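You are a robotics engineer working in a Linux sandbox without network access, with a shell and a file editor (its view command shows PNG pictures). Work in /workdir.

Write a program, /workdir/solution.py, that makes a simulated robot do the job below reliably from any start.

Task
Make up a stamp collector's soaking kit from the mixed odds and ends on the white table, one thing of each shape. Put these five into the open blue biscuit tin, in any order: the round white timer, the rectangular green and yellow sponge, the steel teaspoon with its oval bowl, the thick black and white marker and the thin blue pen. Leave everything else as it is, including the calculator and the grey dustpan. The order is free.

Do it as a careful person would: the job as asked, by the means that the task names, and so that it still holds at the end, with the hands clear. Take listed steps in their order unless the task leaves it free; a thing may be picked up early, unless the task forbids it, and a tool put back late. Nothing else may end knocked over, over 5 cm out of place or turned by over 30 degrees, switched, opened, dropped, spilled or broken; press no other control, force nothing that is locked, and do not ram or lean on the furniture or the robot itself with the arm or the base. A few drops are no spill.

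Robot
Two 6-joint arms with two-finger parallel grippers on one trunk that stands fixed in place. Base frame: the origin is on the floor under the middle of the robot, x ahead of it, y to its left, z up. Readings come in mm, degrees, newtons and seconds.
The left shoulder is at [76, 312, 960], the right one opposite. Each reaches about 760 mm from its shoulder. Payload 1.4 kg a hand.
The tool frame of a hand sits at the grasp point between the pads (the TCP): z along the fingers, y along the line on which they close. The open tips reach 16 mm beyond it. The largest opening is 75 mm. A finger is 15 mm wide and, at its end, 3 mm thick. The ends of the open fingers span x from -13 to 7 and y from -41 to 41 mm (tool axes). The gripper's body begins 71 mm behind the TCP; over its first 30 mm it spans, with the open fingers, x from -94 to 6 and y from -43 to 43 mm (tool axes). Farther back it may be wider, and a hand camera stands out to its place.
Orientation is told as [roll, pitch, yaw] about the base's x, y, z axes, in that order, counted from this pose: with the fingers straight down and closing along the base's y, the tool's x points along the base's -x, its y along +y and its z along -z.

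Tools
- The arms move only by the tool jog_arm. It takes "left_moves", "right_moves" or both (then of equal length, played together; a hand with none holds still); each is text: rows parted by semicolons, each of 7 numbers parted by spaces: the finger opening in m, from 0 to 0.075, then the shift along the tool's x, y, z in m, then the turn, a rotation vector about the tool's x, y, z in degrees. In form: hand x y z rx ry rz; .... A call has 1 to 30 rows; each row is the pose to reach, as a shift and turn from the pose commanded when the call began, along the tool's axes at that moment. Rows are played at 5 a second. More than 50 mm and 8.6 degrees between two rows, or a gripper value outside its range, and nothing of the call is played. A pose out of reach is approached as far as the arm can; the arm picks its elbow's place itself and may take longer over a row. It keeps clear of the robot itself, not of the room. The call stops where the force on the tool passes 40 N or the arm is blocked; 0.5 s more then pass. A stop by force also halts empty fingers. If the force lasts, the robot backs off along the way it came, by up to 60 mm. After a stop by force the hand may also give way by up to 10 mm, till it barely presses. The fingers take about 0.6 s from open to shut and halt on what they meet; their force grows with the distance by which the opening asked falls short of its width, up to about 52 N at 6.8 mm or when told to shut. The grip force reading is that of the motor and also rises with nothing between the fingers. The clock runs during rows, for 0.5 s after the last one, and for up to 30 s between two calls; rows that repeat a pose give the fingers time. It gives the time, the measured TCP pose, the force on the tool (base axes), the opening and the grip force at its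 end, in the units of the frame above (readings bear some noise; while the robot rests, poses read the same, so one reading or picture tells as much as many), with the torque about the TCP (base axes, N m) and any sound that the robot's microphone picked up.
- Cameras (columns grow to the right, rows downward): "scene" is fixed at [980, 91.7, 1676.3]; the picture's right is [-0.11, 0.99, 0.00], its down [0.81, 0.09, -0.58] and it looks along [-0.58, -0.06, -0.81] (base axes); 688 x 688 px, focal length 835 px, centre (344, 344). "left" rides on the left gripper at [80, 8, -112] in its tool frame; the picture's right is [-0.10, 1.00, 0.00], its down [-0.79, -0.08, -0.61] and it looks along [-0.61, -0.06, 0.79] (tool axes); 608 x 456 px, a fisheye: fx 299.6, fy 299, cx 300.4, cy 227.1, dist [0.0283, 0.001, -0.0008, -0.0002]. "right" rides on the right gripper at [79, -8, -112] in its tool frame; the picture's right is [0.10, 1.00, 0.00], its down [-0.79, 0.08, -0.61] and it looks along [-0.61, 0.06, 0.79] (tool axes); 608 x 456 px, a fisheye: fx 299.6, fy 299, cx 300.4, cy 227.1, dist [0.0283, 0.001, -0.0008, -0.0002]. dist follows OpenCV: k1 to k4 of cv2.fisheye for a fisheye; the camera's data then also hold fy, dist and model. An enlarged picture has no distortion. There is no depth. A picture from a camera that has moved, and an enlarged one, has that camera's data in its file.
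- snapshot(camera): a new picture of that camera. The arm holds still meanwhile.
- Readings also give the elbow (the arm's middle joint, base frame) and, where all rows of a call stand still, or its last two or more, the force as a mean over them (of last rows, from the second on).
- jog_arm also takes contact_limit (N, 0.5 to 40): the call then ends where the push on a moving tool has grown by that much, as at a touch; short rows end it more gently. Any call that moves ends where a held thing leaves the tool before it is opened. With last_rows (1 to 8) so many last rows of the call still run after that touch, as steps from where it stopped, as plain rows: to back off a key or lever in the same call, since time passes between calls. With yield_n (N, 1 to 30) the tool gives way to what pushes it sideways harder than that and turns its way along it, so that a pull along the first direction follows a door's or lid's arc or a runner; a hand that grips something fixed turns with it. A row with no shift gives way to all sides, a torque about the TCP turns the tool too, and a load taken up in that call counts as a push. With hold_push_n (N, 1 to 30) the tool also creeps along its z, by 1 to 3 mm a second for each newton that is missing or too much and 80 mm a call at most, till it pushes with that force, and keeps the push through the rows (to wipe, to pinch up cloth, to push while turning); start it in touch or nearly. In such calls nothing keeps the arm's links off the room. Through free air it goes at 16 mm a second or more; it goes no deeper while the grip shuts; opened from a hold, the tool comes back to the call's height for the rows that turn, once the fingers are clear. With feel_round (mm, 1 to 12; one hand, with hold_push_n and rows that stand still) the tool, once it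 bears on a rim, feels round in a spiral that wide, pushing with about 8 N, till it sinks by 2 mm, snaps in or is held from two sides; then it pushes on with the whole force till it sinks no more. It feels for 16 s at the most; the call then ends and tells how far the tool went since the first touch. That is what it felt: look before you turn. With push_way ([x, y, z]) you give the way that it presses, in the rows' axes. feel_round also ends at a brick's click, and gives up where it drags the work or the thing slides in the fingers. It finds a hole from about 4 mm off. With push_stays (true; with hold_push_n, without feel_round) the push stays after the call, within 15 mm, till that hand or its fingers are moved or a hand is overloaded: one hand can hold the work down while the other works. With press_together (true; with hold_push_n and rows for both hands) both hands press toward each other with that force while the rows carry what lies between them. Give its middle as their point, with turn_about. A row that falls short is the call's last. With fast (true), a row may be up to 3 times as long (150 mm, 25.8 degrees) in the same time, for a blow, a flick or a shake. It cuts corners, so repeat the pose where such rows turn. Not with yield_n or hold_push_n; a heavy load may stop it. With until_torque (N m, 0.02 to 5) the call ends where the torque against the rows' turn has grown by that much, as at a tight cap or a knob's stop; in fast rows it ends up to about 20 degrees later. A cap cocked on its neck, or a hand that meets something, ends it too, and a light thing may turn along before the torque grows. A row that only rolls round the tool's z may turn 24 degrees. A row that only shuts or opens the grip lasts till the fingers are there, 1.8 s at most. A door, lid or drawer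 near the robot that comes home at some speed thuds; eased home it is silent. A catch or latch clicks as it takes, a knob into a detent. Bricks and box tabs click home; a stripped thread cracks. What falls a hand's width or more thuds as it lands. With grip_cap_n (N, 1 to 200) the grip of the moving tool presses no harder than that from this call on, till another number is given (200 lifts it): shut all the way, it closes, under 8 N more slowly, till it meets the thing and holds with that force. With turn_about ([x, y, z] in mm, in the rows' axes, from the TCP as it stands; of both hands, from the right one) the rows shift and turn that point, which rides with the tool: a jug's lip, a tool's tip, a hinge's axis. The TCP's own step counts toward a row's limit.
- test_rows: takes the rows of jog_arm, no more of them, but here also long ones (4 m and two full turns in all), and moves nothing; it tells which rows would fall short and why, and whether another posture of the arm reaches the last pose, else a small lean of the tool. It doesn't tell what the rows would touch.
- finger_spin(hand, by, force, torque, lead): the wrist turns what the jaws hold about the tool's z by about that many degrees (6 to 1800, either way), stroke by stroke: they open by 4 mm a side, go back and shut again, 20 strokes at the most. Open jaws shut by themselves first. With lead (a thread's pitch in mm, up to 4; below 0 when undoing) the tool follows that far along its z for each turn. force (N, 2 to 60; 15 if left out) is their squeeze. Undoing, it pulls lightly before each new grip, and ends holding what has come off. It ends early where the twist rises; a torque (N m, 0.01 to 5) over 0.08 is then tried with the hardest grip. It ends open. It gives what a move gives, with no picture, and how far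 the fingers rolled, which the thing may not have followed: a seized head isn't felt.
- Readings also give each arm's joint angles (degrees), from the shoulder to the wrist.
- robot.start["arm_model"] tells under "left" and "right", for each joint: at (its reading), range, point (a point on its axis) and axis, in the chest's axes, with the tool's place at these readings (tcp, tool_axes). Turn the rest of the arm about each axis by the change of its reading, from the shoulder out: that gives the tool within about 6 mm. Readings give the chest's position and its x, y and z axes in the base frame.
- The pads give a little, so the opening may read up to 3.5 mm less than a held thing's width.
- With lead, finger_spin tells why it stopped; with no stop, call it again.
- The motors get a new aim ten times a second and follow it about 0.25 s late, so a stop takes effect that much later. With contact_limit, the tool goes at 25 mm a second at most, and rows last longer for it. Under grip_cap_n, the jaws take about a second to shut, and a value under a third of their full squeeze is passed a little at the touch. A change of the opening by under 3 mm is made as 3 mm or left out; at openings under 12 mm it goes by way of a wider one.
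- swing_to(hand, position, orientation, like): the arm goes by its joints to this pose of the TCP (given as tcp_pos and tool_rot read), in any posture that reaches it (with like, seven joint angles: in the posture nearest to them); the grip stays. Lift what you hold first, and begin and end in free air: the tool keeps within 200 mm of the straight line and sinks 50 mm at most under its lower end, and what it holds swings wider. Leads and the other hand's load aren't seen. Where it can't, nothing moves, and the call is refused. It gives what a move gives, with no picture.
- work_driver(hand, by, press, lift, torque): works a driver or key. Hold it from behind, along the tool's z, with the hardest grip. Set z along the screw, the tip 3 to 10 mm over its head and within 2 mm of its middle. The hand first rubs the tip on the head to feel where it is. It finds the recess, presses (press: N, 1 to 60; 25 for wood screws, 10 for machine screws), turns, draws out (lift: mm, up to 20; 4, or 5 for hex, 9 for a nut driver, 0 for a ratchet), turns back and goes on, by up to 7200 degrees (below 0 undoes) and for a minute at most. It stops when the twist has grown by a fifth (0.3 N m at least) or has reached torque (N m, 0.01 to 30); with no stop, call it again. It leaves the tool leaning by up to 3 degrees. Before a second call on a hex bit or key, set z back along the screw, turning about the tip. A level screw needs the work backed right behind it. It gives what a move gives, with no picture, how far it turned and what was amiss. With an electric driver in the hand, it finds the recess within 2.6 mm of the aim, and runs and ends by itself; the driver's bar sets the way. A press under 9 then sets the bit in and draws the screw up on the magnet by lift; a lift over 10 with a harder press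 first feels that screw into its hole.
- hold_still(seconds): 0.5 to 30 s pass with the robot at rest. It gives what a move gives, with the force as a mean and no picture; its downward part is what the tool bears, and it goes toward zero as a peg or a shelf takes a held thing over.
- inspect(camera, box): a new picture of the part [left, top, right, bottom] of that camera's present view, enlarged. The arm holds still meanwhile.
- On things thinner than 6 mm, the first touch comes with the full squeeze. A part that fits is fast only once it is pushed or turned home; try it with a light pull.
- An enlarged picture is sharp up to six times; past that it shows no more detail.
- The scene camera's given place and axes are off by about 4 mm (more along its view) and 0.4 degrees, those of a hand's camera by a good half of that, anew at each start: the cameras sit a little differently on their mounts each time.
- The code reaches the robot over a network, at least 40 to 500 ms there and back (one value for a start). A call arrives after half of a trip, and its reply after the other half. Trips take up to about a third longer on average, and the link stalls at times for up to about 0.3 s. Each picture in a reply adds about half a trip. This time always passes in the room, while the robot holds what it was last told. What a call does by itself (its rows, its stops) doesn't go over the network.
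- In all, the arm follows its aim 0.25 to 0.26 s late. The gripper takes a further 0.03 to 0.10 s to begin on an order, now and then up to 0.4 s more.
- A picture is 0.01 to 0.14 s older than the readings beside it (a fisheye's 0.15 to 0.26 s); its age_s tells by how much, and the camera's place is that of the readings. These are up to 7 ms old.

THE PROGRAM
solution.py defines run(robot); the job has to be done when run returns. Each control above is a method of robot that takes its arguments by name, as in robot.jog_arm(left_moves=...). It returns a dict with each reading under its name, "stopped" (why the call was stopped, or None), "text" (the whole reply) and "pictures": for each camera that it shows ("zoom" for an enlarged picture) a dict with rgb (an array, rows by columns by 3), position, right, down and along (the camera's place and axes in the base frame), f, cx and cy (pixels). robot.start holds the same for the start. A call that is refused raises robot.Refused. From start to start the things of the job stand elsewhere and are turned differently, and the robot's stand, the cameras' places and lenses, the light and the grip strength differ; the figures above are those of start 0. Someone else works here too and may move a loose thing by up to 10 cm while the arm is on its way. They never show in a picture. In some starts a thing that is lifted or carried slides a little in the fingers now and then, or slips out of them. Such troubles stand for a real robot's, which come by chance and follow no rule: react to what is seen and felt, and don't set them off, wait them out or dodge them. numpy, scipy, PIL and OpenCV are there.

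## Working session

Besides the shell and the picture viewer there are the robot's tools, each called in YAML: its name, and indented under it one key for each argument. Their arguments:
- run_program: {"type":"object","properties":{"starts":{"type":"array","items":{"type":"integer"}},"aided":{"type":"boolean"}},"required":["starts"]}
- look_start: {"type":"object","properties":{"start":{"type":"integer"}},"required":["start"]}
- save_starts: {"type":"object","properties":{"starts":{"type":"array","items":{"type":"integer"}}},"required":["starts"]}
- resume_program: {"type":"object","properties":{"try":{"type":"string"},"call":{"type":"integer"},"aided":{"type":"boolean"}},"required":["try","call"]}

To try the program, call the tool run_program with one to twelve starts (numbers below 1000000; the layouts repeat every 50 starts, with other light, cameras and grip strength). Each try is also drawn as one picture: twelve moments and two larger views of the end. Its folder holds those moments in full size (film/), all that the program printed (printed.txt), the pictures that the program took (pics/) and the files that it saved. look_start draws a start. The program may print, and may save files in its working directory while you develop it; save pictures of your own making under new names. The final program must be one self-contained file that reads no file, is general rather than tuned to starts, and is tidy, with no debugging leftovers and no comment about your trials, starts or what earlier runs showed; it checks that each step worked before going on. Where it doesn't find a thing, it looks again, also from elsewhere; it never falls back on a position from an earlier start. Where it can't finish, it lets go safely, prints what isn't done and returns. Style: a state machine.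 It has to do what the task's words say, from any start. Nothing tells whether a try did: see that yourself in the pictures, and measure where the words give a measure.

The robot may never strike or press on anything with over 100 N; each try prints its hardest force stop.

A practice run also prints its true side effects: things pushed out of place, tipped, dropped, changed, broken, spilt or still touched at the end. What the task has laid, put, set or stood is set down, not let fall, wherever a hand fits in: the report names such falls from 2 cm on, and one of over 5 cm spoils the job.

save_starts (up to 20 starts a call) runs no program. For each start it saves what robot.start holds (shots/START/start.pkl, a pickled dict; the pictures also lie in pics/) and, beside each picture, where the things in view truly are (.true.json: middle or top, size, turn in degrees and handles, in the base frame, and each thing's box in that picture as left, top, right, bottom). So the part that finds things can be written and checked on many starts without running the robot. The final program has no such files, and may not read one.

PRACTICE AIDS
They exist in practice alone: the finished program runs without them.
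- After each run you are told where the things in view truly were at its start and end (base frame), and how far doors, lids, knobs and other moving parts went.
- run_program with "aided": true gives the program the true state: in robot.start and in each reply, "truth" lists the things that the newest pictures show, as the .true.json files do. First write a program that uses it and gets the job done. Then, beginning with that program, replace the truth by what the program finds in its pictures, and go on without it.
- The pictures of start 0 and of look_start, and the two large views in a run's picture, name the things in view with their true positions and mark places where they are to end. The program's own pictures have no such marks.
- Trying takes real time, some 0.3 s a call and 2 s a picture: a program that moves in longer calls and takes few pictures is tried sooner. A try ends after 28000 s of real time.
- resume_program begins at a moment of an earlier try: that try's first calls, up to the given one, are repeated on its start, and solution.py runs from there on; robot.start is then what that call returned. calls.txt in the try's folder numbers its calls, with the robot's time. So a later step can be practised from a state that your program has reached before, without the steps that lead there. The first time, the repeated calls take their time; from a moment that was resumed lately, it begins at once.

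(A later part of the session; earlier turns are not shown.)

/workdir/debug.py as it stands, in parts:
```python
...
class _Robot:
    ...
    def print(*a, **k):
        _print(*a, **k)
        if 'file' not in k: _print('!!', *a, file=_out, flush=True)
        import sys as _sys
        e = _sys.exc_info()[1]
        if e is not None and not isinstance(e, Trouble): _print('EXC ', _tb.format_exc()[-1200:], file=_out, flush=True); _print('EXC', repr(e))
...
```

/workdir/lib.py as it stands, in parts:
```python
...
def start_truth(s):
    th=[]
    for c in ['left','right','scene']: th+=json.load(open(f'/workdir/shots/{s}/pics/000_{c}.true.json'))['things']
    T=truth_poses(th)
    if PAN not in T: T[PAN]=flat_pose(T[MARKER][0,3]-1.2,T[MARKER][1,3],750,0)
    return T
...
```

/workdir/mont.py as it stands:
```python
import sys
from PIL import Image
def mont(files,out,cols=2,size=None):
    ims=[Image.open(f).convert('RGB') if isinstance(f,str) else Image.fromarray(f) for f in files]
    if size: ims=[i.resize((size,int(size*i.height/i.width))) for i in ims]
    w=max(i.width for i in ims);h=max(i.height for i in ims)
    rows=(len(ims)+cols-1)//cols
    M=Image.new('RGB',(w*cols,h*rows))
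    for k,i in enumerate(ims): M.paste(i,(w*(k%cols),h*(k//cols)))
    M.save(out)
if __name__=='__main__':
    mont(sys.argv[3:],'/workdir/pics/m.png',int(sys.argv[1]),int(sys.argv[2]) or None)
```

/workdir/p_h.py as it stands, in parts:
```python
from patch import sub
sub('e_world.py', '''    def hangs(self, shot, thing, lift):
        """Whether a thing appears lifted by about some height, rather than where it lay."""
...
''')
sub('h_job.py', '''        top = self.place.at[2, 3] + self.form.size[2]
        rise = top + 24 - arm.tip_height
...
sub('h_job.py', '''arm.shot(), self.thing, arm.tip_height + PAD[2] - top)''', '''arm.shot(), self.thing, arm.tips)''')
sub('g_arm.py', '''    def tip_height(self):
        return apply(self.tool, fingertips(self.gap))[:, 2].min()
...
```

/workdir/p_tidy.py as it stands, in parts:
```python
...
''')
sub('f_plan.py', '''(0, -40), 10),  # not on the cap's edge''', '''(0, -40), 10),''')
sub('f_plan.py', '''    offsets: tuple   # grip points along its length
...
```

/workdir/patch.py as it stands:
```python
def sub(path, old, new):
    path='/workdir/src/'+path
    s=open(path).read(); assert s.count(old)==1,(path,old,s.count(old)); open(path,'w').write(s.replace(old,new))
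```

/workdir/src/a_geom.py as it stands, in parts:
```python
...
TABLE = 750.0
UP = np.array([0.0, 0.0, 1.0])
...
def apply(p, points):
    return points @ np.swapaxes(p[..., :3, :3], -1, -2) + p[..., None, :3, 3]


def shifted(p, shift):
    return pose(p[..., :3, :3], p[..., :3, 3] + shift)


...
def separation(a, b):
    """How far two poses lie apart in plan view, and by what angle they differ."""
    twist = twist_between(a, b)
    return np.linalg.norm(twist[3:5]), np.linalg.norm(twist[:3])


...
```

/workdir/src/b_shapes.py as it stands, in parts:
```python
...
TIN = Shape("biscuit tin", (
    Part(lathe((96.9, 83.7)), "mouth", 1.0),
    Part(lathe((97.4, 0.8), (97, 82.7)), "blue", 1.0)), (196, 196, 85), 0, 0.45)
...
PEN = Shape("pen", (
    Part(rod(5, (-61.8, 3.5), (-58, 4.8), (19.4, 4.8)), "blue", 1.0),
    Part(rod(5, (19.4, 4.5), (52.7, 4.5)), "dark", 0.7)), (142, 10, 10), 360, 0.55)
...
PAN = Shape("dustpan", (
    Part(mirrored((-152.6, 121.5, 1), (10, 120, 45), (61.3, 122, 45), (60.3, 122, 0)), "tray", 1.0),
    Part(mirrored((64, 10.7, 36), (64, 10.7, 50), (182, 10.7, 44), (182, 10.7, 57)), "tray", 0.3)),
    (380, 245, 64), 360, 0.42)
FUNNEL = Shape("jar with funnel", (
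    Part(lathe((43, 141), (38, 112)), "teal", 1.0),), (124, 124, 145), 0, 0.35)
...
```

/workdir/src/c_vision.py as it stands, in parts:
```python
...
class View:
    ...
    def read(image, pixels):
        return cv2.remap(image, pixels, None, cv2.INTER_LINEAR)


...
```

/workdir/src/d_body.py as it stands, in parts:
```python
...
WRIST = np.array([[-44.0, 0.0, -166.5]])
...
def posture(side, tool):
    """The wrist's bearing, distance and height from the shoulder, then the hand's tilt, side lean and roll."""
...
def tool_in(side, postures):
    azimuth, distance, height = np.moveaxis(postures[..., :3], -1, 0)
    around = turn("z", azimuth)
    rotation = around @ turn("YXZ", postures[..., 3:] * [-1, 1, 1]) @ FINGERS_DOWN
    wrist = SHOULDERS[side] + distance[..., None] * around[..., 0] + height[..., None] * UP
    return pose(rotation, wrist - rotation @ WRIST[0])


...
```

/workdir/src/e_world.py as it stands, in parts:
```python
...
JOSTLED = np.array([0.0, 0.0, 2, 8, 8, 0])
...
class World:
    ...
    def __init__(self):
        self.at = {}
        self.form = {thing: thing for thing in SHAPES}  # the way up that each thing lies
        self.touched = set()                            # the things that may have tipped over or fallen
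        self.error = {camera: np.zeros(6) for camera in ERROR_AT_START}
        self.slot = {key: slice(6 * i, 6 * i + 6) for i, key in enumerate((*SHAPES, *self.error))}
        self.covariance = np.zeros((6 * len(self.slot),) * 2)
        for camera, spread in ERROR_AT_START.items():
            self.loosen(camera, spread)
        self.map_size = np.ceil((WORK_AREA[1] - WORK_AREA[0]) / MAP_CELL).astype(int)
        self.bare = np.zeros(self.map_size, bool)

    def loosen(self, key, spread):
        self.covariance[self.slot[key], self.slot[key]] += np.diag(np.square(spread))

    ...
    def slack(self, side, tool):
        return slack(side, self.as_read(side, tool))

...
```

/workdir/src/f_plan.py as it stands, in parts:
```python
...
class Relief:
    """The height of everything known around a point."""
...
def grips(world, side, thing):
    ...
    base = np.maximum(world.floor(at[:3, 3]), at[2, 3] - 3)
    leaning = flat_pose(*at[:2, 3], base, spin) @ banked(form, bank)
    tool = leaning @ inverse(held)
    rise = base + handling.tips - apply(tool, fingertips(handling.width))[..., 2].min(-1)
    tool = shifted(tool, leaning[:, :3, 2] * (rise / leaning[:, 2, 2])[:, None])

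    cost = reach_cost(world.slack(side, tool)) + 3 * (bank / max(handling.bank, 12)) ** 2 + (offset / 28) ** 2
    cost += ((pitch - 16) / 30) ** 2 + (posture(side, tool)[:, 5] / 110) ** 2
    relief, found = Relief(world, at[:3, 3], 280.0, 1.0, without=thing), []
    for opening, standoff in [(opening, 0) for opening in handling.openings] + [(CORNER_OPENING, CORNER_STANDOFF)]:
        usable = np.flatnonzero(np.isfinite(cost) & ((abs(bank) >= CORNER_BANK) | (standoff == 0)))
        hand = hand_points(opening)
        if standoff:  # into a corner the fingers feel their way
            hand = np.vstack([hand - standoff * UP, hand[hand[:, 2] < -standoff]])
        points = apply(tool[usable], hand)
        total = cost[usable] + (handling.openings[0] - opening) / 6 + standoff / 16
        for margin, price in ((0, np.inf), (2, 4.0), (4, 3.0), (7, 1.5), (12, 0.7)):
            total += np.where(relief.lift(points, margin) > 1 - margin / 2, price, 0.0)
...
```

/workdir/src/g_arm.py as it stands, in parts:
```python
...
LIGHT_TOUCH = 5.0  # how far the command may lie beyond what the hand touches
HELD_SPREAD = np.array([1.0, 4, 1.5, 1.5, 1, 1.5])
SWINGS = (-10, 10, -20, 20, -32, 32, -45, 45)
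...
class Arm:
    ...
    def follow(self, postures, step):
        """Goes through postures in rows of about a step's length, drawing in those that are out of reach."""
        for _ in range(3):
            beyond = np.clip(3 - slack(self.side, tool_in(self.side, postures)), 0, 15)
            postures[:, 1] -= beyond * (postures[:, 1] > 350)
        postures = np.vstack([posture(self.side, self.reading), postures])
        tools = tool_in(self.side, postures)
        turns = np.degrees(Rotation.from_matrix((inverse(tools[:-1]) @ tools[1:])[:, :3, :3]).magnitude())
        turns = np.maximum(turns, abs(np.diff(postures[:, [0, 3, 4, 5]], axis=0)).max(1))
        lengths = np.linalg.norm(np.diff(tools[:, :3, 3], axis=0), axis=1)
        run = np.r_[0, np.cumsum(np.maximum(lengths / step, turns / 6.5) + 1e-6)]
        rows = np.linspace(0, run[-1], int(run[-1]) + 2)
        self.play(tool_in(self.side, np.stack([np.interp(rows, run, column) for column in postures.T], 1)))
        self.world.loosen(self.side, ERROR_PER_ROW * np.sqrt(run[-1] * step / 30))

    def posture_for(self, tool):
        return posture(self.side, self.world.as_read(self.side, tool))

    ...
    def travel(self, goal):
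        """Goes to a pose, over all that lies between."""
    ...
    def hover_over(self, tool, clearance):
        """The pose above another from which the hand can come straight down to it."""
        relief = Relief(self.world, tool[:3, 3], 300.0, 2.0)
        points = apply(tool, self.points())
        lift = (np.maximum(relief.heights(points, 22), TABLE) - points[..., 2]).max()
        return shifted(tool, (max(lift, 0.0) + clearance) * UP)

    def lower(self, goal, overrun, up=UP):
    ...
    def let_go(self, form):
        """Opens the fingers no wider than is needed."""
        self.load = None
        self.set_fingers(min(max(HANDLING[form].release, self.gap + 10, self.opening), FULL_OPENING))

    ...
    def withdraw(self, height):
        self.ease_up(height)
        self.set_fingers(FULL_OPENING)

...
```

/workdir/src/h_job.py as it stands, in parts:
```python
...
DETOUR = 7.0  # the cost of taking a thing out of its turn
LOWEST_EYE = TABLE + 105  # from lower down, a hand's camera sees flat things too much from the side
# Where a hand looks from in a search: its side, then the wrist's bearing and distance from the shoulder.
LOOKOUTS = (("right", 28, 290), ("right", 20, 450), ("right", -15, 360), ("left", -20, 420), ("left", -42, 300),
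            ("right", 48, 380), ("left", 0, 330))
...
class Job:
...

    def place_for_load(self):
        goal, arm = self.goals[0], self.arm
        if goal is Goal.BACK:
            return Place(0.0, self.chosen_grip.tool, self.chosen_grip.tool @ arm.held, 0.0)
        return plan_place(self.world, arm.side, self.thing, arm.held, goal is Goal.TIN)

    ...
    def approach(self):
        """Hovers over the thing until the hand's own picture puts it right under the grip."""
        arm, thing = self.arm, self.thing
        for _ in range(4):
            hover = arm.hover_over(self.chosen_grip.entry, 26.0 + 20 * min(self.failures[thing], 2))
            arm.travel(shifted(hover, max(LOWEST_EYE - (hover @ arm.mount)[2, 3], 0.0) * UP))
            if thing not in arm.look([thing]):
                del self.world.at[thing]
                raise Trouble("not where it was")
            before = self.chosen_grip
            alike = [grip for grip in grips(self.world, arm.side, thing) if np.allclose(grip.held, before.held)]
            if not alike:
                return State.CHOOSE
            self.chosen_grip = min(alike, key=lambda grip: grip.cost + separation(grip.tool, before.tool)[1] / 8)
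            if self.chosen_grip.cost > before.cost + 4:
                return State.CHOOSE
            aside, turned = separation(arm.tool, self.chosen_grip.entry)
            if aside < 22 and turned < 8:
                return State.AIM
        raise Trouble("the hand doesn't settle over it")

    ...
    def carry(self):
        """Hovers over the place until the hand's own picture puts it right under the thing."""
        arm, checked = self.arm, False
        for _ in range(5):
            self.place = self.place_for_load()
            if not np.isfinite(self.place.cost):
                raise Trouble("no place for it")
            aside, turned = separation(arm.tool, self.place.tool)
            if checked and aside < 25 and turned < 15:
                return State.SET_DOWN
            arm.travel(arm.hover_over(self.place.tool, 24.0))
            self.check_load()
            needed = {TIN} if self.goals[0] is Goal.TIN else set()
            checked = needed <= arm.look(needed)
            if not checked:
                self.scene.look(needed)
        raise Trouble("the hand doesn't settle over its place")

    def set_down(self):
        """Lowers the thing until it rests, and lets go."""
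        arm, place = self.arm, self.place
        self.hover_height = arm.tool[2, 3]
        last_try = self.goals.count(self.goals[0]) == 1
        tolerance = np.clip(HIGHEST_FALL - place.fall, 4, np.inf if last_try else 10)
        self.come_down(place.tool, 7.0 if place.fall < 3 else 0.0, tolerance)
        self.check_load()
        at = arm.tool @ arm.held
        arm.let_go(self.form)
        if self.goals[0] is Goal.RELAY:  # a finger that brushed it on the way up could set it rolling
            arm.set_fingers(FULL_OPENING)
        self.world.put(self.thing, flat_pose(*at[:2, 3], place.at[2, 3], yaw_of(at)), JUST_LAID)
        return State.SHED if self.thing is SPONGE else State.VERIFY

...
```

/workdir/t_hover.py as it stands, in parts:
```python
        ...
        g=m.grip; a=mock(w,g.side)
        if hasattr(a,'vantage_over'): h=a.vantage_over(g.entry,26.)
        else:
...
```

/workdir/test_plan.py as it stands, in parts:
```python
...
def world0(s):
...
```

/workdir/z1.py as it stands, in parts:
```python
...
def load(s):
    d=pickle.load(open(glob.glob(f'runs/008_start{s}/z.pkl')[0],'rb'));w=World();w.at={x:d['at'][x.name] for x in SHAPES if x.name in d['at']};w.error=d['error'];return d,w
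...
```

```bash
cd /workdir && python3 - <<'PY'
from patch import sub
s=open('src/d_body.py').read().rstrip('\n')
s+='''


def drawn_in(side, postures):
    """The postures with the wrist brought nearer to the shoulder where it is out of reach."""
    postures = postures.copy()
    for _ in range(3):
        beyond = np.clip(3 - slack(side, tool_in(side, postures)), 0, 15)
        postures[..., 1] -= beyond * (postures[..., 1] > 350)
    return postures
'''
open('src/d_body.py','w').write(s)
sub('g_arm.py','''        """Goes through postures in rows of about a step's length, drawing in those that are out of reach."""
        for _ in range(3):
            beyond = np.clip(3 - slack(self.side, tool_in(self.side, postures)), 0, 15)
            postures[:, 1] -= beyond * (postures[:, 1] > 350)
        postures = np.vstack([posture(self.side, self.reading), postures])
''','''        """Goes through postures, as far as it can reach, in rows of about a step's length."""
        postures = np.vstack([posture(self.side, self.reading), drawn_in(self.side, postures)])
''')
sub('g_arm.py','''        return shifted(tool, (max(lift, 0.0) + clearance) * UP)
''','''        return shifted(tool, max(lift + clearance, 0.0) * UP)

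    def vantage_over(self, tool, target, clearance):
        """A hover over a pose, drawn back as far as is needed to have a target point well in the picture."""
        hover = self.hover_over(tool, clearance)
        hover = shifted(hover, max(LOWEST_EYE - (hover @ self.mount)[2, 3], 0.0) * UP)
        too_far = max((target - hover[:3, 3]) @ hover[:3, 0] - WELL_IN_VIEW, 0.0)
        back = hover[:3, 0] * [1, 1, 0]
        return self.hover_over(shifted(hover, too_far * back / (back @ back)), clearance)

    def is_over(self, tool, aside, turned):
        """Whether the hand is straight above a pose, or as near to that as it can reach."""
        above = drawn_in(self.side, self.posture_for(shifted(tool, (self.tool - tool)[2, 3] * UP)))
        return np.less(separation(self.reading, tool_in(self.side, above)), (aside, turned)).all()
''')
sub('g_arm.py','''HELD_SPREAD =''','''LOWEST_EYE = TABLE + 105  # from lower down, a hand's camera sees flat things too much from the side
WELL_IN_VIEW = 50.0       # a thing that lies farther along the tool's x runs out of the picture
HELD_SPREAD =''')
sub('h_job.py','''LOWEST_EYE = TABLE + 105  # from lower down, a hand's camera sees flat things too much from the side
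''','')
sub('h_job.py','''    def place_for_load(self):''','''    def vantage(self):
        clearance = 26.0 + 20 * min(self.failures[self.thing], 2)
        return self.arm.vantage_over(self.chosen_grip.entry, self.world.at[self.thing][:3, 3], clearance)

    def place_for_load(self):''')
sub('h_job.py','''            hover = arm.hover_over(self.chosen_grip.entry, 26.0 + 20 * min(self.failures[thing], 2))
            arm.travel(shifted(hover, max(LOWEST_EYE - (hover @ arm.mount)[2, 3], 0.0) * UP))
''','''            arm.travel(self.vantage())
''')
sub('h_job.py','''            aside, turned = separation(arm.tool, self.chosen_grip.entry)
            if aside < 22 and turned < 8:
''','''            if arm.is_over(self.vantage(), 22, 8):
''')
sub('h_job.py','''            aside, turned = separation(arm.tool, self.place.tool)
            if checked and aside < 25 and turned < 15:
''','''            if checked and arm.is_over(self.place.tool, 25, 15):
''')
sub('h_job.py','''        arm.let_go(self.form)
        arm.withdraw(TABLE + 140)
        self.world.loosen(PAN, JOSTLED)
''','''        if self.chosen_grip:
            self.world.failed_grips.append(self.chosen_grip.tool)
        arm.let_go(self.form)
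        arm.withdraw(TABLE + 140)
        self.world.loosen(PAN, JOSTLED)
''')
sub('e_world.py','''        self.error = {camera''','''        self.failed_grips = []                          # the poses of the hand
        self.error = {camera''')
sub('f_plan.py','''    relief, found = Relief(world, at[:3, 3], 280.0, 1.0, without=thing), []
''','''    failures = sum(np.linalg.norm(apply(tool - failed, WRIST), axis=(1, 2)) < 30 for failed in world.failed_grips)
    cost += np.maximum(failures - 1, 0)  # one failure may be chance
    relief, found = Relief(world, at[:3, 3], 280.0, 1.0, without=thing), []
''')
PY
sed -i 's/h=a.vantage_over(g.entry,26.)/h=a.vantage_over(g.entry,at[:3,3],26.)/; s/.short %.0f.%(p0-p\[0,1\]),/&"back %.0f"%separation(h,g.entry)[0],/' t_hover.py
(timeout 560 python3 t_hover.py 1 150 > /tmp/h1.txt 2>&1 &  timeout 560 python3 t_hover.py 2 150 > /tmp/h2.txt 2>&1; wait); cat /tmp/h1.txt /tmp/h2.txt | wc -l; grep -h "SHORT\|BLIND\|NOPLAN\|Error" /tmp/h1.txt /tmp/h2.txt; echo; grep -hv "back 0 " /tmp/h1.txt /tmp/h2.txt | head -70; awk '{for(i=1;i<=NF;i++) if($i=="shown") print $(i+1)}' /tmp/h1.txt /tmp/h2.txt | sort -n | head -5
```

```text
300
22 pen [ 605. -340.] yaw  -97 funnel 124 right cost 1.5 tin pitch 22 lift 162 short 17 back 14 shown 1.00 SHORT 
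10 pen [ 557. -331.] yaw   88 funnel 129 right cost 0.9 tin pitch 28 lift 171 short 43 back 37 shown 0.60 SHORT 
 9 pen [ 603. -391.] yaw   93 funnel 137 right cost 1.4 tin pitch 40 lift 168 short 35 back 62 shown 0.88 SHORT 

20 pen [ 603. -354.] yaw   40 funnel -1 right cost 1.2 tin pitch 46 lift 70 short 0 back 10 shown 1.00  
 6 pen [ 582. -283.] yaw -145 funnel 133 right cost 0.2 tin pitch 28 lift 149 short 0 back 28 shown 1.00  
20 pen [ 588. -378.] yaw  -57 funnel -1 right cost 1.2 tin pitch 46 lift 70 short 0 back 10 shown 1.00  
 4 tea [ 435. -119.] yaw -129 funnel 350 right cost 1.5 tin pitch 34 lift 107 short 0 back 20 shown 0.91  
 8 pen [ 547. -275.] yaw  -40 funnel 200 right cost 2.4 tin pitch 28 lift 101 short 0 back 1 shown 0.60  
20 pen [ 517. -361.] yaw  -20 funnel -1 right cost 1.0 tin pitch 46 lift 70 short 0 back 10 shown 1.00  
 6 pen [ 567. -271.] yaw  -38 funnel 153 right cost 0.8 tin pitch 28 lift 104 short 0 back 10 shown 0.60  
10 pen [ 541. -257.] yaw  -50 funnel 181 right cost 2.5 tin pitch 28 lift 102 short 0 back 1 shown 0.60  
23 pen [ 549. -276.] yaw  -39 funnel -1 right cost 0.8 tin pitch 34 lift 104 short 0 back 17 shown 0.70  
22 pen [ 605. -340.] yaw  -97 funnel 124 right cost 1.5 tin pitch 22 lift 162 short 17 back 14 shown 1.00 SHORT 
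28 pen [ 548. -369.] yaw   82 funnel 133 right cost 0.8 tin pitch 22 lift 152 short 0 back 7 shown 0.91  
27 tea [ 480. -134.] yaw  125 funnel -1 right cost 3.0 tin pitch 34 lift 104 short 0 back 18 shown 0.81  
20 tea [492.  28.] yaw -115 funnel -1 right cost 1.1 tin pitch 46 lift 70 short 0 back 12 shown 1.00  
25 tea [ 446. -106.] yaw   71 funnel 316 right cost 2.6 tin pitch 34 lift 104 short 0 back 14 shown 0.97  
20 tea [ 475. -149.] yaw -137 funnel -1 right cost 1.0 tin pitch 46 lift 70 short 0 back 12 shown 1.00  
20 tea [ 585. -187.] yaw  -12 funnel -1 right cost 1.0 tin pitch 46 lift 70 short 0 back 8 shown 0.97  
 5 tea [ 488. -167.] yaw  171 funnel 331 right cost 1.1 tin pitch 46 lift 70 short 0 back 12 shown 1.00  
10 pen [ 557. -331.] yaw   88 funnel 129 right cost 0.9 tin pitch 28 lift 171 short 43 back 37 shown 0.60 SHORT 
 9 pen [ 603. -391.] yaw   93 funnel 137 right cost 1.4 tin pitch 40 lift 168 short 35 back 62 shown 0.88 SHORT 
20 pen [ 605. -370.] yaw  151 funnel -1 right cost 1.0 tin pitch 46 lift 70 short 0 back 10 shown 1.00  
25 pen [ 606. -400.] yaw  155 funnel 105 right cost 0.9 tin pitch 28 lift 163 short 0 back 34 shown 1.00  
20 tea [482.   8.] yaw  -30 funnel -1 right cost 1.4 tin pitch 46 lift 70 short 0 back 8 shown 0.97  
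 7 tea [ 503. -157.] yaw  -71 funnel 327 right cost 1.2 tin pitch 34 lift 110 short 0 back 18 shown 0.97  
20 pen [ 537. -275.] yaw -138 funnel -1 right cost 1.1 tin pitch 46 lift 70 short 0 back 10 shown 1.00  
 6 pen [ 544. -403.] yaw   70 funnel 135 right cost 0.9 tin pitch 28 lift 117 short 0 back 11 shown 0.73  
15 pen [ 561. -340.] yaw   17 funnel 168 right cost 0.3 tin pitch 28 lift 102 short 0 back 3 shown 0.60  
 5 tea [ 496. -186.] yaw  163 funnel 314 right cost 1.1 tin pitch 46 lift 70 short 0 back 12 shown 1.00  
12 tea [ 409. -212.] yaw  165 funnel 339 right cost 1.1 tin pitch 34 lift 110 short 0 back 23 shown 0.90  
20 pen [ 508. -251.] yaw  -89 funnel -1 right cost 1.8 tin pitch 46 lift 70 short 0 back 10 shown 1.00  
20 pen [ 656. -313.] yaw  130 funnel -1 right cost 1.2 tin pitch 46 lift 70 short 0 back 10 shown 1.00  
20 pen [ 552. -306.] yaw  154 funnel -1 right cost 1.0 tin pitch 46 lift 70 short 0 back 10 shown 1.00  
0.60
0.60
0.60
0.60
0.60
```

```bash
cd /workdir && cat > t_fun.py <<'EOF'
from test_plan import *
for s in range(30):
    w=world0(s); T=start_truth(s); vis=[]
    for c in ['left','right','scene']:
        for t in json.load(open(f'/workdir/shots/{s}/pics/000_{c}.true.json'))['things']:
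            if t['name'] in('funnel','glass jar'): vis.append((c[0],t['name'][0],t.get('box')))
    print(s,'found',w.at[FUNNEL][:2,3].round() if FUNNEL in w.at else None,'true',T[FUNNEL][:2,3] if FUNNEL in T else None,'tin',T[TIN][:2,3],'pen',T[PEN][:2,3].round(),'d %.0f'%np.linalg.norm(T[FUNNEL][:2,3]-T[PEN][:2,3]) if FUNNEL in T else '', vis if FUNNEL not in w.at else '')
EOF
python3 t_fun.py
```

```text
0 found None true None tin [603. -73.] pen [ 397. -261.]  []
1 found [ 776. -325.] true None tin [ 622. -109.] pen [ 629. -390.]  
2 found None true None tin [ 585. -114.] pen [ 414. -298.]  []
3 found [ 680. -328.] true None tin [ 594. -137.] pen [ 457. -334.]  
4 found [ 677. -372.] true None tin [ 571. -156.] pen [ 392. -386.]  
5 found [ 777. -328.] true None tin [ 683. -128.] pen [ 527. -442.]  
6 found [ 677. -377.] true None tin [ 600. -119.] pen [ 463. -321.]  
7 found [ 781. -329.] true None tin [ 650. -148.] pen [ 625. -402.]  
8 found [ 723. -371.] true None tin [ 612. -158.] pen [ 450. -327.]  
9 found [ 725. -328.] true None tin [ 668. -100.] pen [ 525. -355.]  
10 found [ 679. -373.] true None tin [ 617. -150.] pen [ 431. -259.]  
11 found [ 727. -377.] true None tin [ 529. -249.] pen [ 460. -452.]  
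12 found [ 728. -327.] true None tin [ 528. -123.] pen [ 455. -351.]  
13 found [ 722. -378.] true None tin [ 667. -131.] pen [ 538. -448.]  
14 found [ 780. -325.] true None tin [ 645. -122.] pen [ 602. -403.]  
15 found [ 726. -375.] true None tin [ 591. -186.] pen [ 451. -459.]  
16 found [ 676. -370.] true None tin [ 577. -142.] pen [ 544. -353.]  
17 found [ 675. -323.] true [ 677. -320.] tin [ 606. -100.] pen [ 511. -358.] d 170 
18 found [ 674. -373.] true None tin [ 543. -147.] pen [ 327. -400.]  
19 found [ 727. -374.] true None tin [ 638. -125.] pen [ 542. -390.]  
20 found None true None tin [705. -91.] pen [ 520. -267.]  []
21 found [ 679. -324.] true [ 677. -320.] tin [ 550. -147.] pen [ 482. -391.] d 207 
22 found [ 728. -324.] true None tin [ 582. -130.] pen [ 542. -364.]  
23 found None true None tin [ 644. -164.] pen [ 454. -458.]  []
24 found [ 723. -326.] true None tin [ 600. -148.] pen [ 442. -365.]  
25 found [ 677. -322.] true [ 677. -320.] tin [ 581. -108.] pen [ 466. -328.] d 211 
26 found None true None tin [ 564. -164.] pen [ 383. -303.]  []
27 found None true None tin [603. -79.] pen [ 383. -308.]  []
28 found [ 674. -327.] true [ 677. -320.] tin [564. -99.] pen [ 385. -367.] d 296 
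29 found [ 670. -378.] true None tin [ 586. -160.] pen [ 461. -411.]  
```

```bash
cd /workdir && for d in runs/03[0-9]_* runs/042_*; do [ -f $d/out.txt ] && echo "$d $(grep -m1 'reloc funnel' $d/out.txt | cut -c1-70)"; done | awk '{print}' | grep -v "reloc funnel"; python3 mont.py 4 450 shots/{0,2,20,23,26,27}/pics/000_scene.png shots/{0,2,20,23,26,27}/pics/000_right.png
```

```text
runs/030_start117 
runs/031_start117 
runs/032_start117 
runs/033_start125 
runs/033_start126 
runs/033_start127 
runs/033_start128 
runs/033_start150 
runs/033_start151 
runs/033_start152 
runs/033_start153 
runs/033_start154 
runs/033_start156 
runs/033_start157 
runs/033_start167 
runs/034_start159 
runs/034_start161 
runs/034_start163 
runs/034_start164 
runs/034_start169 
runs/034_start205 
runs/034_start209 
runs/034_start213 
runs/034_start220 
runs/034_start255 
runs/034_start270 
runs/034_start320 
runs/035_start205 
runs/036_start205 
runs/037_start117 
runs/038_start205 
runs/039_start205 
runs/042_start173 
runs/042_start205 
runs/042_start207 
runs/042_start214 
runs/042_start219 
runs/042_start259 
runs/042_start263 
runs/042_start305 
runs/042_start320 
runs/042_start355 
runs/042_start370 
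runs/042_start420 
```

View /workdir/pics/m.png

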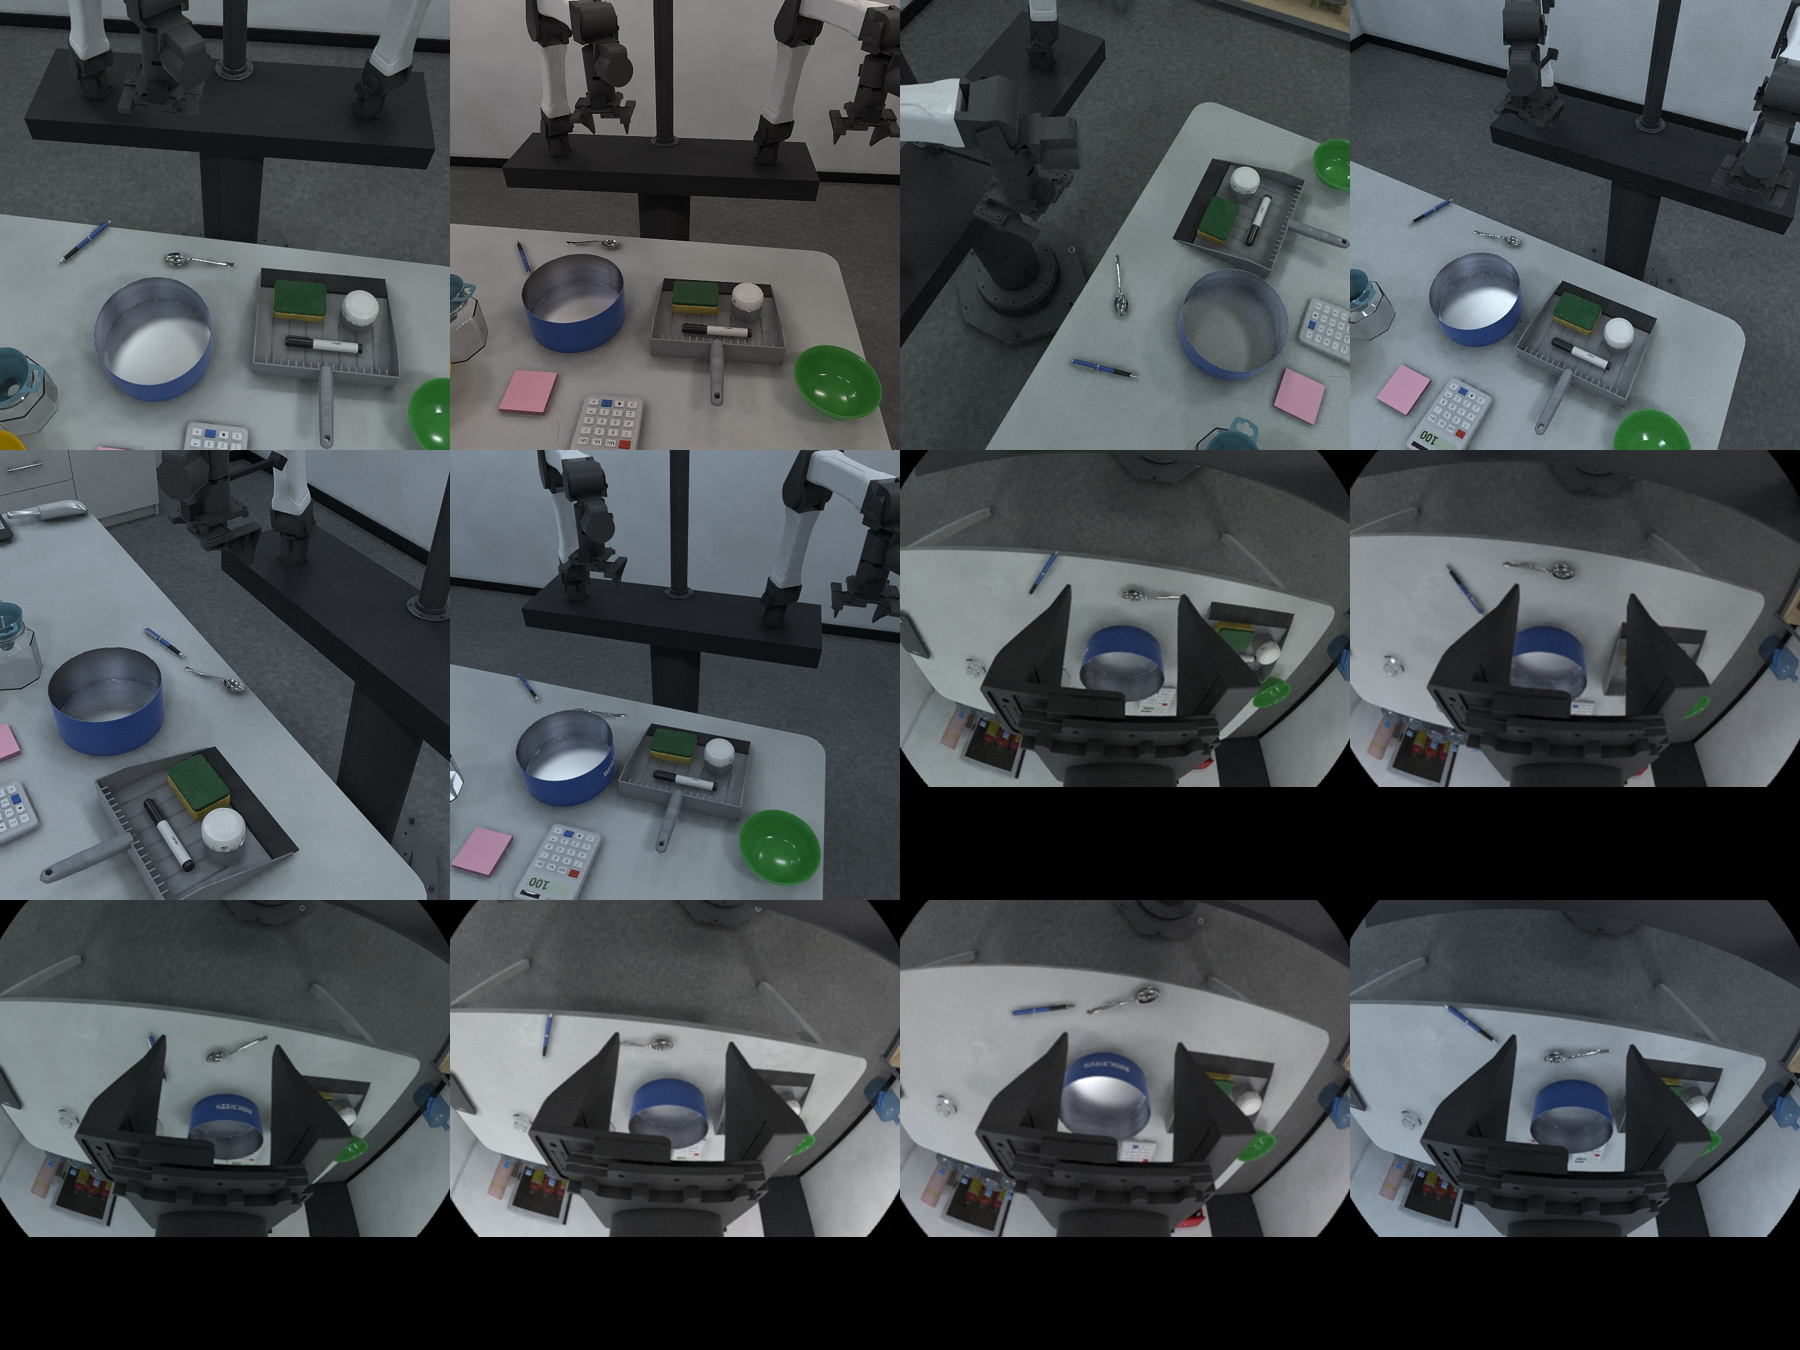

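```bash
cd /workdir && grep -n -A3 "^FUNNEL" src/b_shapes.py; for d in runs/033_* runs/034_* runs/042_*; do n=${d##*start}; echo "$d L$((n%50)) $(grep -n -m1 -i 'reloc.*\(funnel\|jar\)' $d/out.txt | cut -c1-80) | pen at line $(grep -n -m1 'APPROACH pen' $d/out.txt | cut -d: -f1)"; done; sed -n '/^def candidates/,$p' src/c_vision.py
```

```text
75:FUNNEL = Shape("jar with funnel", (
76-    Part(lathe((43, 141), (38, 112)), "teal", 1.0),), (124, 124, 145), 0, 0.35)
77-
78-SPONGE_ON_EDGE = SPONGE.tipped("x", 90, 360, (0.5, 1.0), 0.55)
runs/033_start125 L25 2:   reloc jar with funnel [ 687. -314.  750.] was None 0.49/0.4  | pen at line 38
runs/033_start126 L26 2:   reloc jar with funnel [ 682. -371.  751.] was None 0.83/0.7  | pen at line 38
runs/033_start127 L27  | pen at line 37
runs/033_start128 L28 2:   reloc jar with funnel [ 680. -319.  750.] was None 0.57/1.0  | pen at line 38
runs/033_start150 L0  | pen at line 37
runs/033_start151 L1 2:   reloc jar with funnel [ 784. -327.  750.] was None 0.63/1.0  | pen at line 38
runs/033_start152 L2 2:   reloc jar with funnel [ 672. -327.  750.] was None 0.55/1.0  | pen at line 40
runs/033_start153 L3 2:   reloc jar with funnel [ 684. -313.  750.] was None 0.58/1.0  | pen at line 58
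runs/033_start154 L4 2:   reloc jar with funnel [ 678. -380.  750.] was None 0.49/0.5  | pen at line 38
runs/033_start156 L6  | pen at line 37
runs/033_start157 L7 2:   reloc jar with funnel [ 780. -319.  750.] was None 0.84/1.0  | pen at line 41
runs/033_start167 L17 2:   reloc jar with funnel [ 680. -322.  750.] was None 0.61/1.0  | pen at line 38
runs/034_start159 L9 2:   reloc jar with funnel [ 725. -321.  750.] was None 0.53/1.0  | pen at line 45
runs/034_start161 L11 2:   reloc jar with funnel [ 730. -372.  750.] was None 0.60/1.0  | pen at line 38
runs/034_start163 L13 2:   reloc jar with funnel [ 723. -385.  750.] was None 0.56/1.0  | pen at line 38
runs/034_start164 L14 2:   reloc jar with funnel [ 792. -322.  750.] was None 0.60/1.0  | pen at line 56
runs/034_start169 L19 2:   reloc jar with funnel [ 736. -370.  750.] was None 0.51/0.7  | pen at line 38
runs/034_start205 L5 2:   reloc jar with funnel [ 764. -327.  749.] was None 0.65/1.0  | pen at line 53
runs/034_start209 L9 2:   reloc jar with funnel [ 727. -324.  749.] was None 0.72/1.0  | pen at line 39
runs/034_start213 L13 2:   reloc jar with funnel [ 733. -373.  750.] was None 0.58/1.0  | pen at line 53
runs/034_start220 L20  | pen at line 38
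runs/034_start255 L5 2:   reloc jar with funnel [ 778. -327.  750.] was None 0.62/1.0  | pen at line 39
runs/034_start270 L20  | pen at line 52
runs/034_start320 L20 2:   reloc jar with funnel [ 762. -336.  750.] was None 0.61/0.5  | pen at line 43
runs/042_start173 L23 2:   reloc jar with funnel [ 774. -390.  750.] was None 0.48/0.8  | pen at line 45
runs/042_start205 L5 2:   reloc jar with funnel [ 764. -327.  749.] was None 0.65/1.0  | pen at line 67
runs/042_start207 L7 2:   reloc jar with funnel [ 774. -330.  750.] was None 0.51/1.0  | pen at line 44
runs/042_start214 L14 2:   reloc jar with funnel [ 787. -326.  750.] was None 0.78/1.0  | pen at line 38
runs/042_start219 L19 2:   reloc jar with funnel [ 718. -381.  751.] was None 0.46/1.0  | pen at line 38
runs/042_start259 L9 2:   reloc jar with funnel [ 727. -328.  750.] was None 0.73/1.0  | pen at line 40
runs/042_start263 L13 2:   reloc jar with funnel [ 728. -373.  750.] was None 0.56/0.6  | pen at line 38
runs/042_start305 L5 2:   reloc jar with funnel [ 765. -317.  750.] was None 0.57/0.6  | pen at line 39
runs/042_start320 L20 2:   reloc jar with funnel [ 762. -336.  750.] was None 0.61/0.5  | pen at line 44
runs/042_start355 L5 2:   reloc jar with funnel [ 772. -330.  750.] was None 0.63/1.0  | pen at line 40
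runs/042_start370 L20  | pen at line 39
runs/042_start420 L20  | pen at line 41
def candidates(view, shape, area, base, yaws):
    """The level poses on a surface at height base whose outline suits the picture, the best first."""
    cell = max(2.0, shape.size[1] / 45)
    pad = int(1.3 * shape.size[0] / 2 / cell + shape.size[2] / cell) + 6
    height = base + shape.parts[0].points[:, 2].mean()
    tiles = np.ceil((area[1] - area[0]) / np.clip(4000 * cell / shape.size[2], 130, 400)).astype(int)
    extent = (area[1] - area[0]) / tiles
    nx, ny = np.ceil(extent / cell).astype(int)
    found = []
    for corner in area[0] + grid(range(tiles[0]), range(tiles[1])) * extent:
        middle = corner + extent / 2
        spots = corner + cell * grid(range(-pad, nx + pad), range(-pad, ny + pad))
        pixels = view.project(np.c_[spots, np.full(len(spots), height)]).reshape(nx + 2 * pad, ny + 2 * pad, 2)
        seen = view.read(view.open, pixels) > 0.99
        if not seen.any():
            continue
        maps = {part.cue: [np.where(seen, view.read(image, pixels), np.nan) for image in view.cues[part.cue]]
                for part in shape.parts}

        def windows(points):
            rays = points - view.eye
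            spot = view.eye[:2] + rays[:, :2] * (height - view.eye[2]) / rays[:, 2:]
            cells = np.clip(np.round((spot - middle) / cell).astype(int) + pad, 0, 2 * pad)
            return [np.s_[i:i + nx, j:j + ny] for i, j in cells]

        best, best_yaw = np.zeros((nx, ny), np.float32), np.zeros((nx, ny))
        for yaw in yaws:
            score, weights = np.zeros((nx, ny), np.float32), 0.0
            for part, points, normals in outlines(shape, flat_pose(*middle, base, yaw), view.eye, 9.0):
                inset = min(2.5 * cell, 0.35 * np.ptp(part.points[:, 1]))
                total = np.zeros((nx, ny), np.float32)
                for i, o in zip(windows(points - inset * normals), windows(points + 2.2 * cell * normals)):
                    total += np.fmax(edge_strength(part.cue, *maps[part.cue], i, o), 0)
                score += part.weight * np.sqrt(total / len(points))
                weights += part.weight
            score /= weights
            best_yaw[score > best] = yaw
            best = np.maximum(best, score)
        peaks = np.argwhere((best == cv2.dilate(best, np.ones((11, 11)))) & (best > 0.35))
        found += [(best[i, j], flat_pose(*(corner + cell * np.array([i, j])), base, best_yaw[i, j])) for i, j in peaks]
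    return [at for _, at in sorted(found, key=lambda item: -item[0])]


def edges(view, outline, reach):
    """For each outline point: how far outward the border lies, how clear it is, and whether it is in view."""
    part, points, normals = outline
    step = max(0.5 * view.pixel_size(points.mean(0)), 0.35)
    half = int(np.ceil(reach / step)) + 5
    offsets = step * np.arange(-half, half + 1)
    pixels = view.project(points[:, None] + offsets[:, None] * normals[:, None])
    own, other, rgb, seen = (view.read(image, pixels) for image in (*view.cues[part.cue], view.rgb, view.open))
    strength = edge_strength(part.cue, own, other, np.s_[:, :-6], np.s_[:, 6:])
    strength *= np.minimum(seen[:, :-6], seen[:, 6:]) > 0.99
    slope = np.linalg.norm(rgb[:, 4:-2] - rgb[:, 2:-4], axis=2)
    offsets = offsets[3:-3]
    peak = np.argmax(strength * np.exp(-0.3 * (offsets / reach) ** 2), 1)
    slope *= abs(offsets - offsets[peak, None]) < 4.5 * step
    crest = np.maximum(slope - 0.7 * slope.max(1, keepdims=True), 0) + 1e-12
    return (crest @ offsets / crest.sum(1), strength[np.arange(len(points)), peak],
            seen[:, half - 3:half + 4].min(1) > 0.99)


def fit(view, shape, guess, spread):
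    """Moves a pose until the shape's outline lies on the picture's edges; spread is the prior of its twist."""
    at = guess
    pixel = view.pixel_size(guess[:3, 3])
    noise = max(0.6 * pixel, 0.5)
    for reach in (16.0, 12.0)[:int(shape.size[1] // 90)] + (9.0, 7.0, 5.0, 4.0, 3.0, 2.5, 2.5):
        rows, gaps, match, weights, shown = [], [], 0.0, 1e-9, []
        for outline in outlines(shape, at, view.eye, 3.0):
            part, points, normals = outline
            gap, strength, seen = edges(view, outline, max(min(reach, 0.6 * np.ptp(part.points[:, 1])), 1.5 * pixel))
            trust = ramp(strength, 0.2, 0.55) * seen
            root = np.sqrt(part.weight * trust / (1 + (gap / max(reach / 2.5, noise)) ** 2))
            rows.append(root[:, None] * np.c_[np.radians(np.cross(points - at[:3, 3], normals)), normals])
            gaps.append(root * gap)
            on_edge = trust * ramp(abs(gap), 2 * noise + 1, noise + 0.5)
            match += part.weight * np.sqrt(on_edge.mean() * seen.mean())
            weights += part.weight * seen.mean()
            shown += list(seen)
        if not rows:
            return Sighting(at, np.zeros((0, 6)), np.zeros(0), 0.0, 0.0)
        rows, gaps = np.vstack(rows) / (2.5 * noise), np.concatenate(gaps) / (2.5 * noise)
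        prior = np.diag(1 / np.square(spread))
        move = np.linalg.solve(rows.T @ rows + prior, rows.T @ gaps + prior @ twist_between(at, guess))
        at = nudged(at, move)
    return Sighting(at, rows, gaps - rows @ move, (match / weights) ** 2, float(np.mean(shown)))
```

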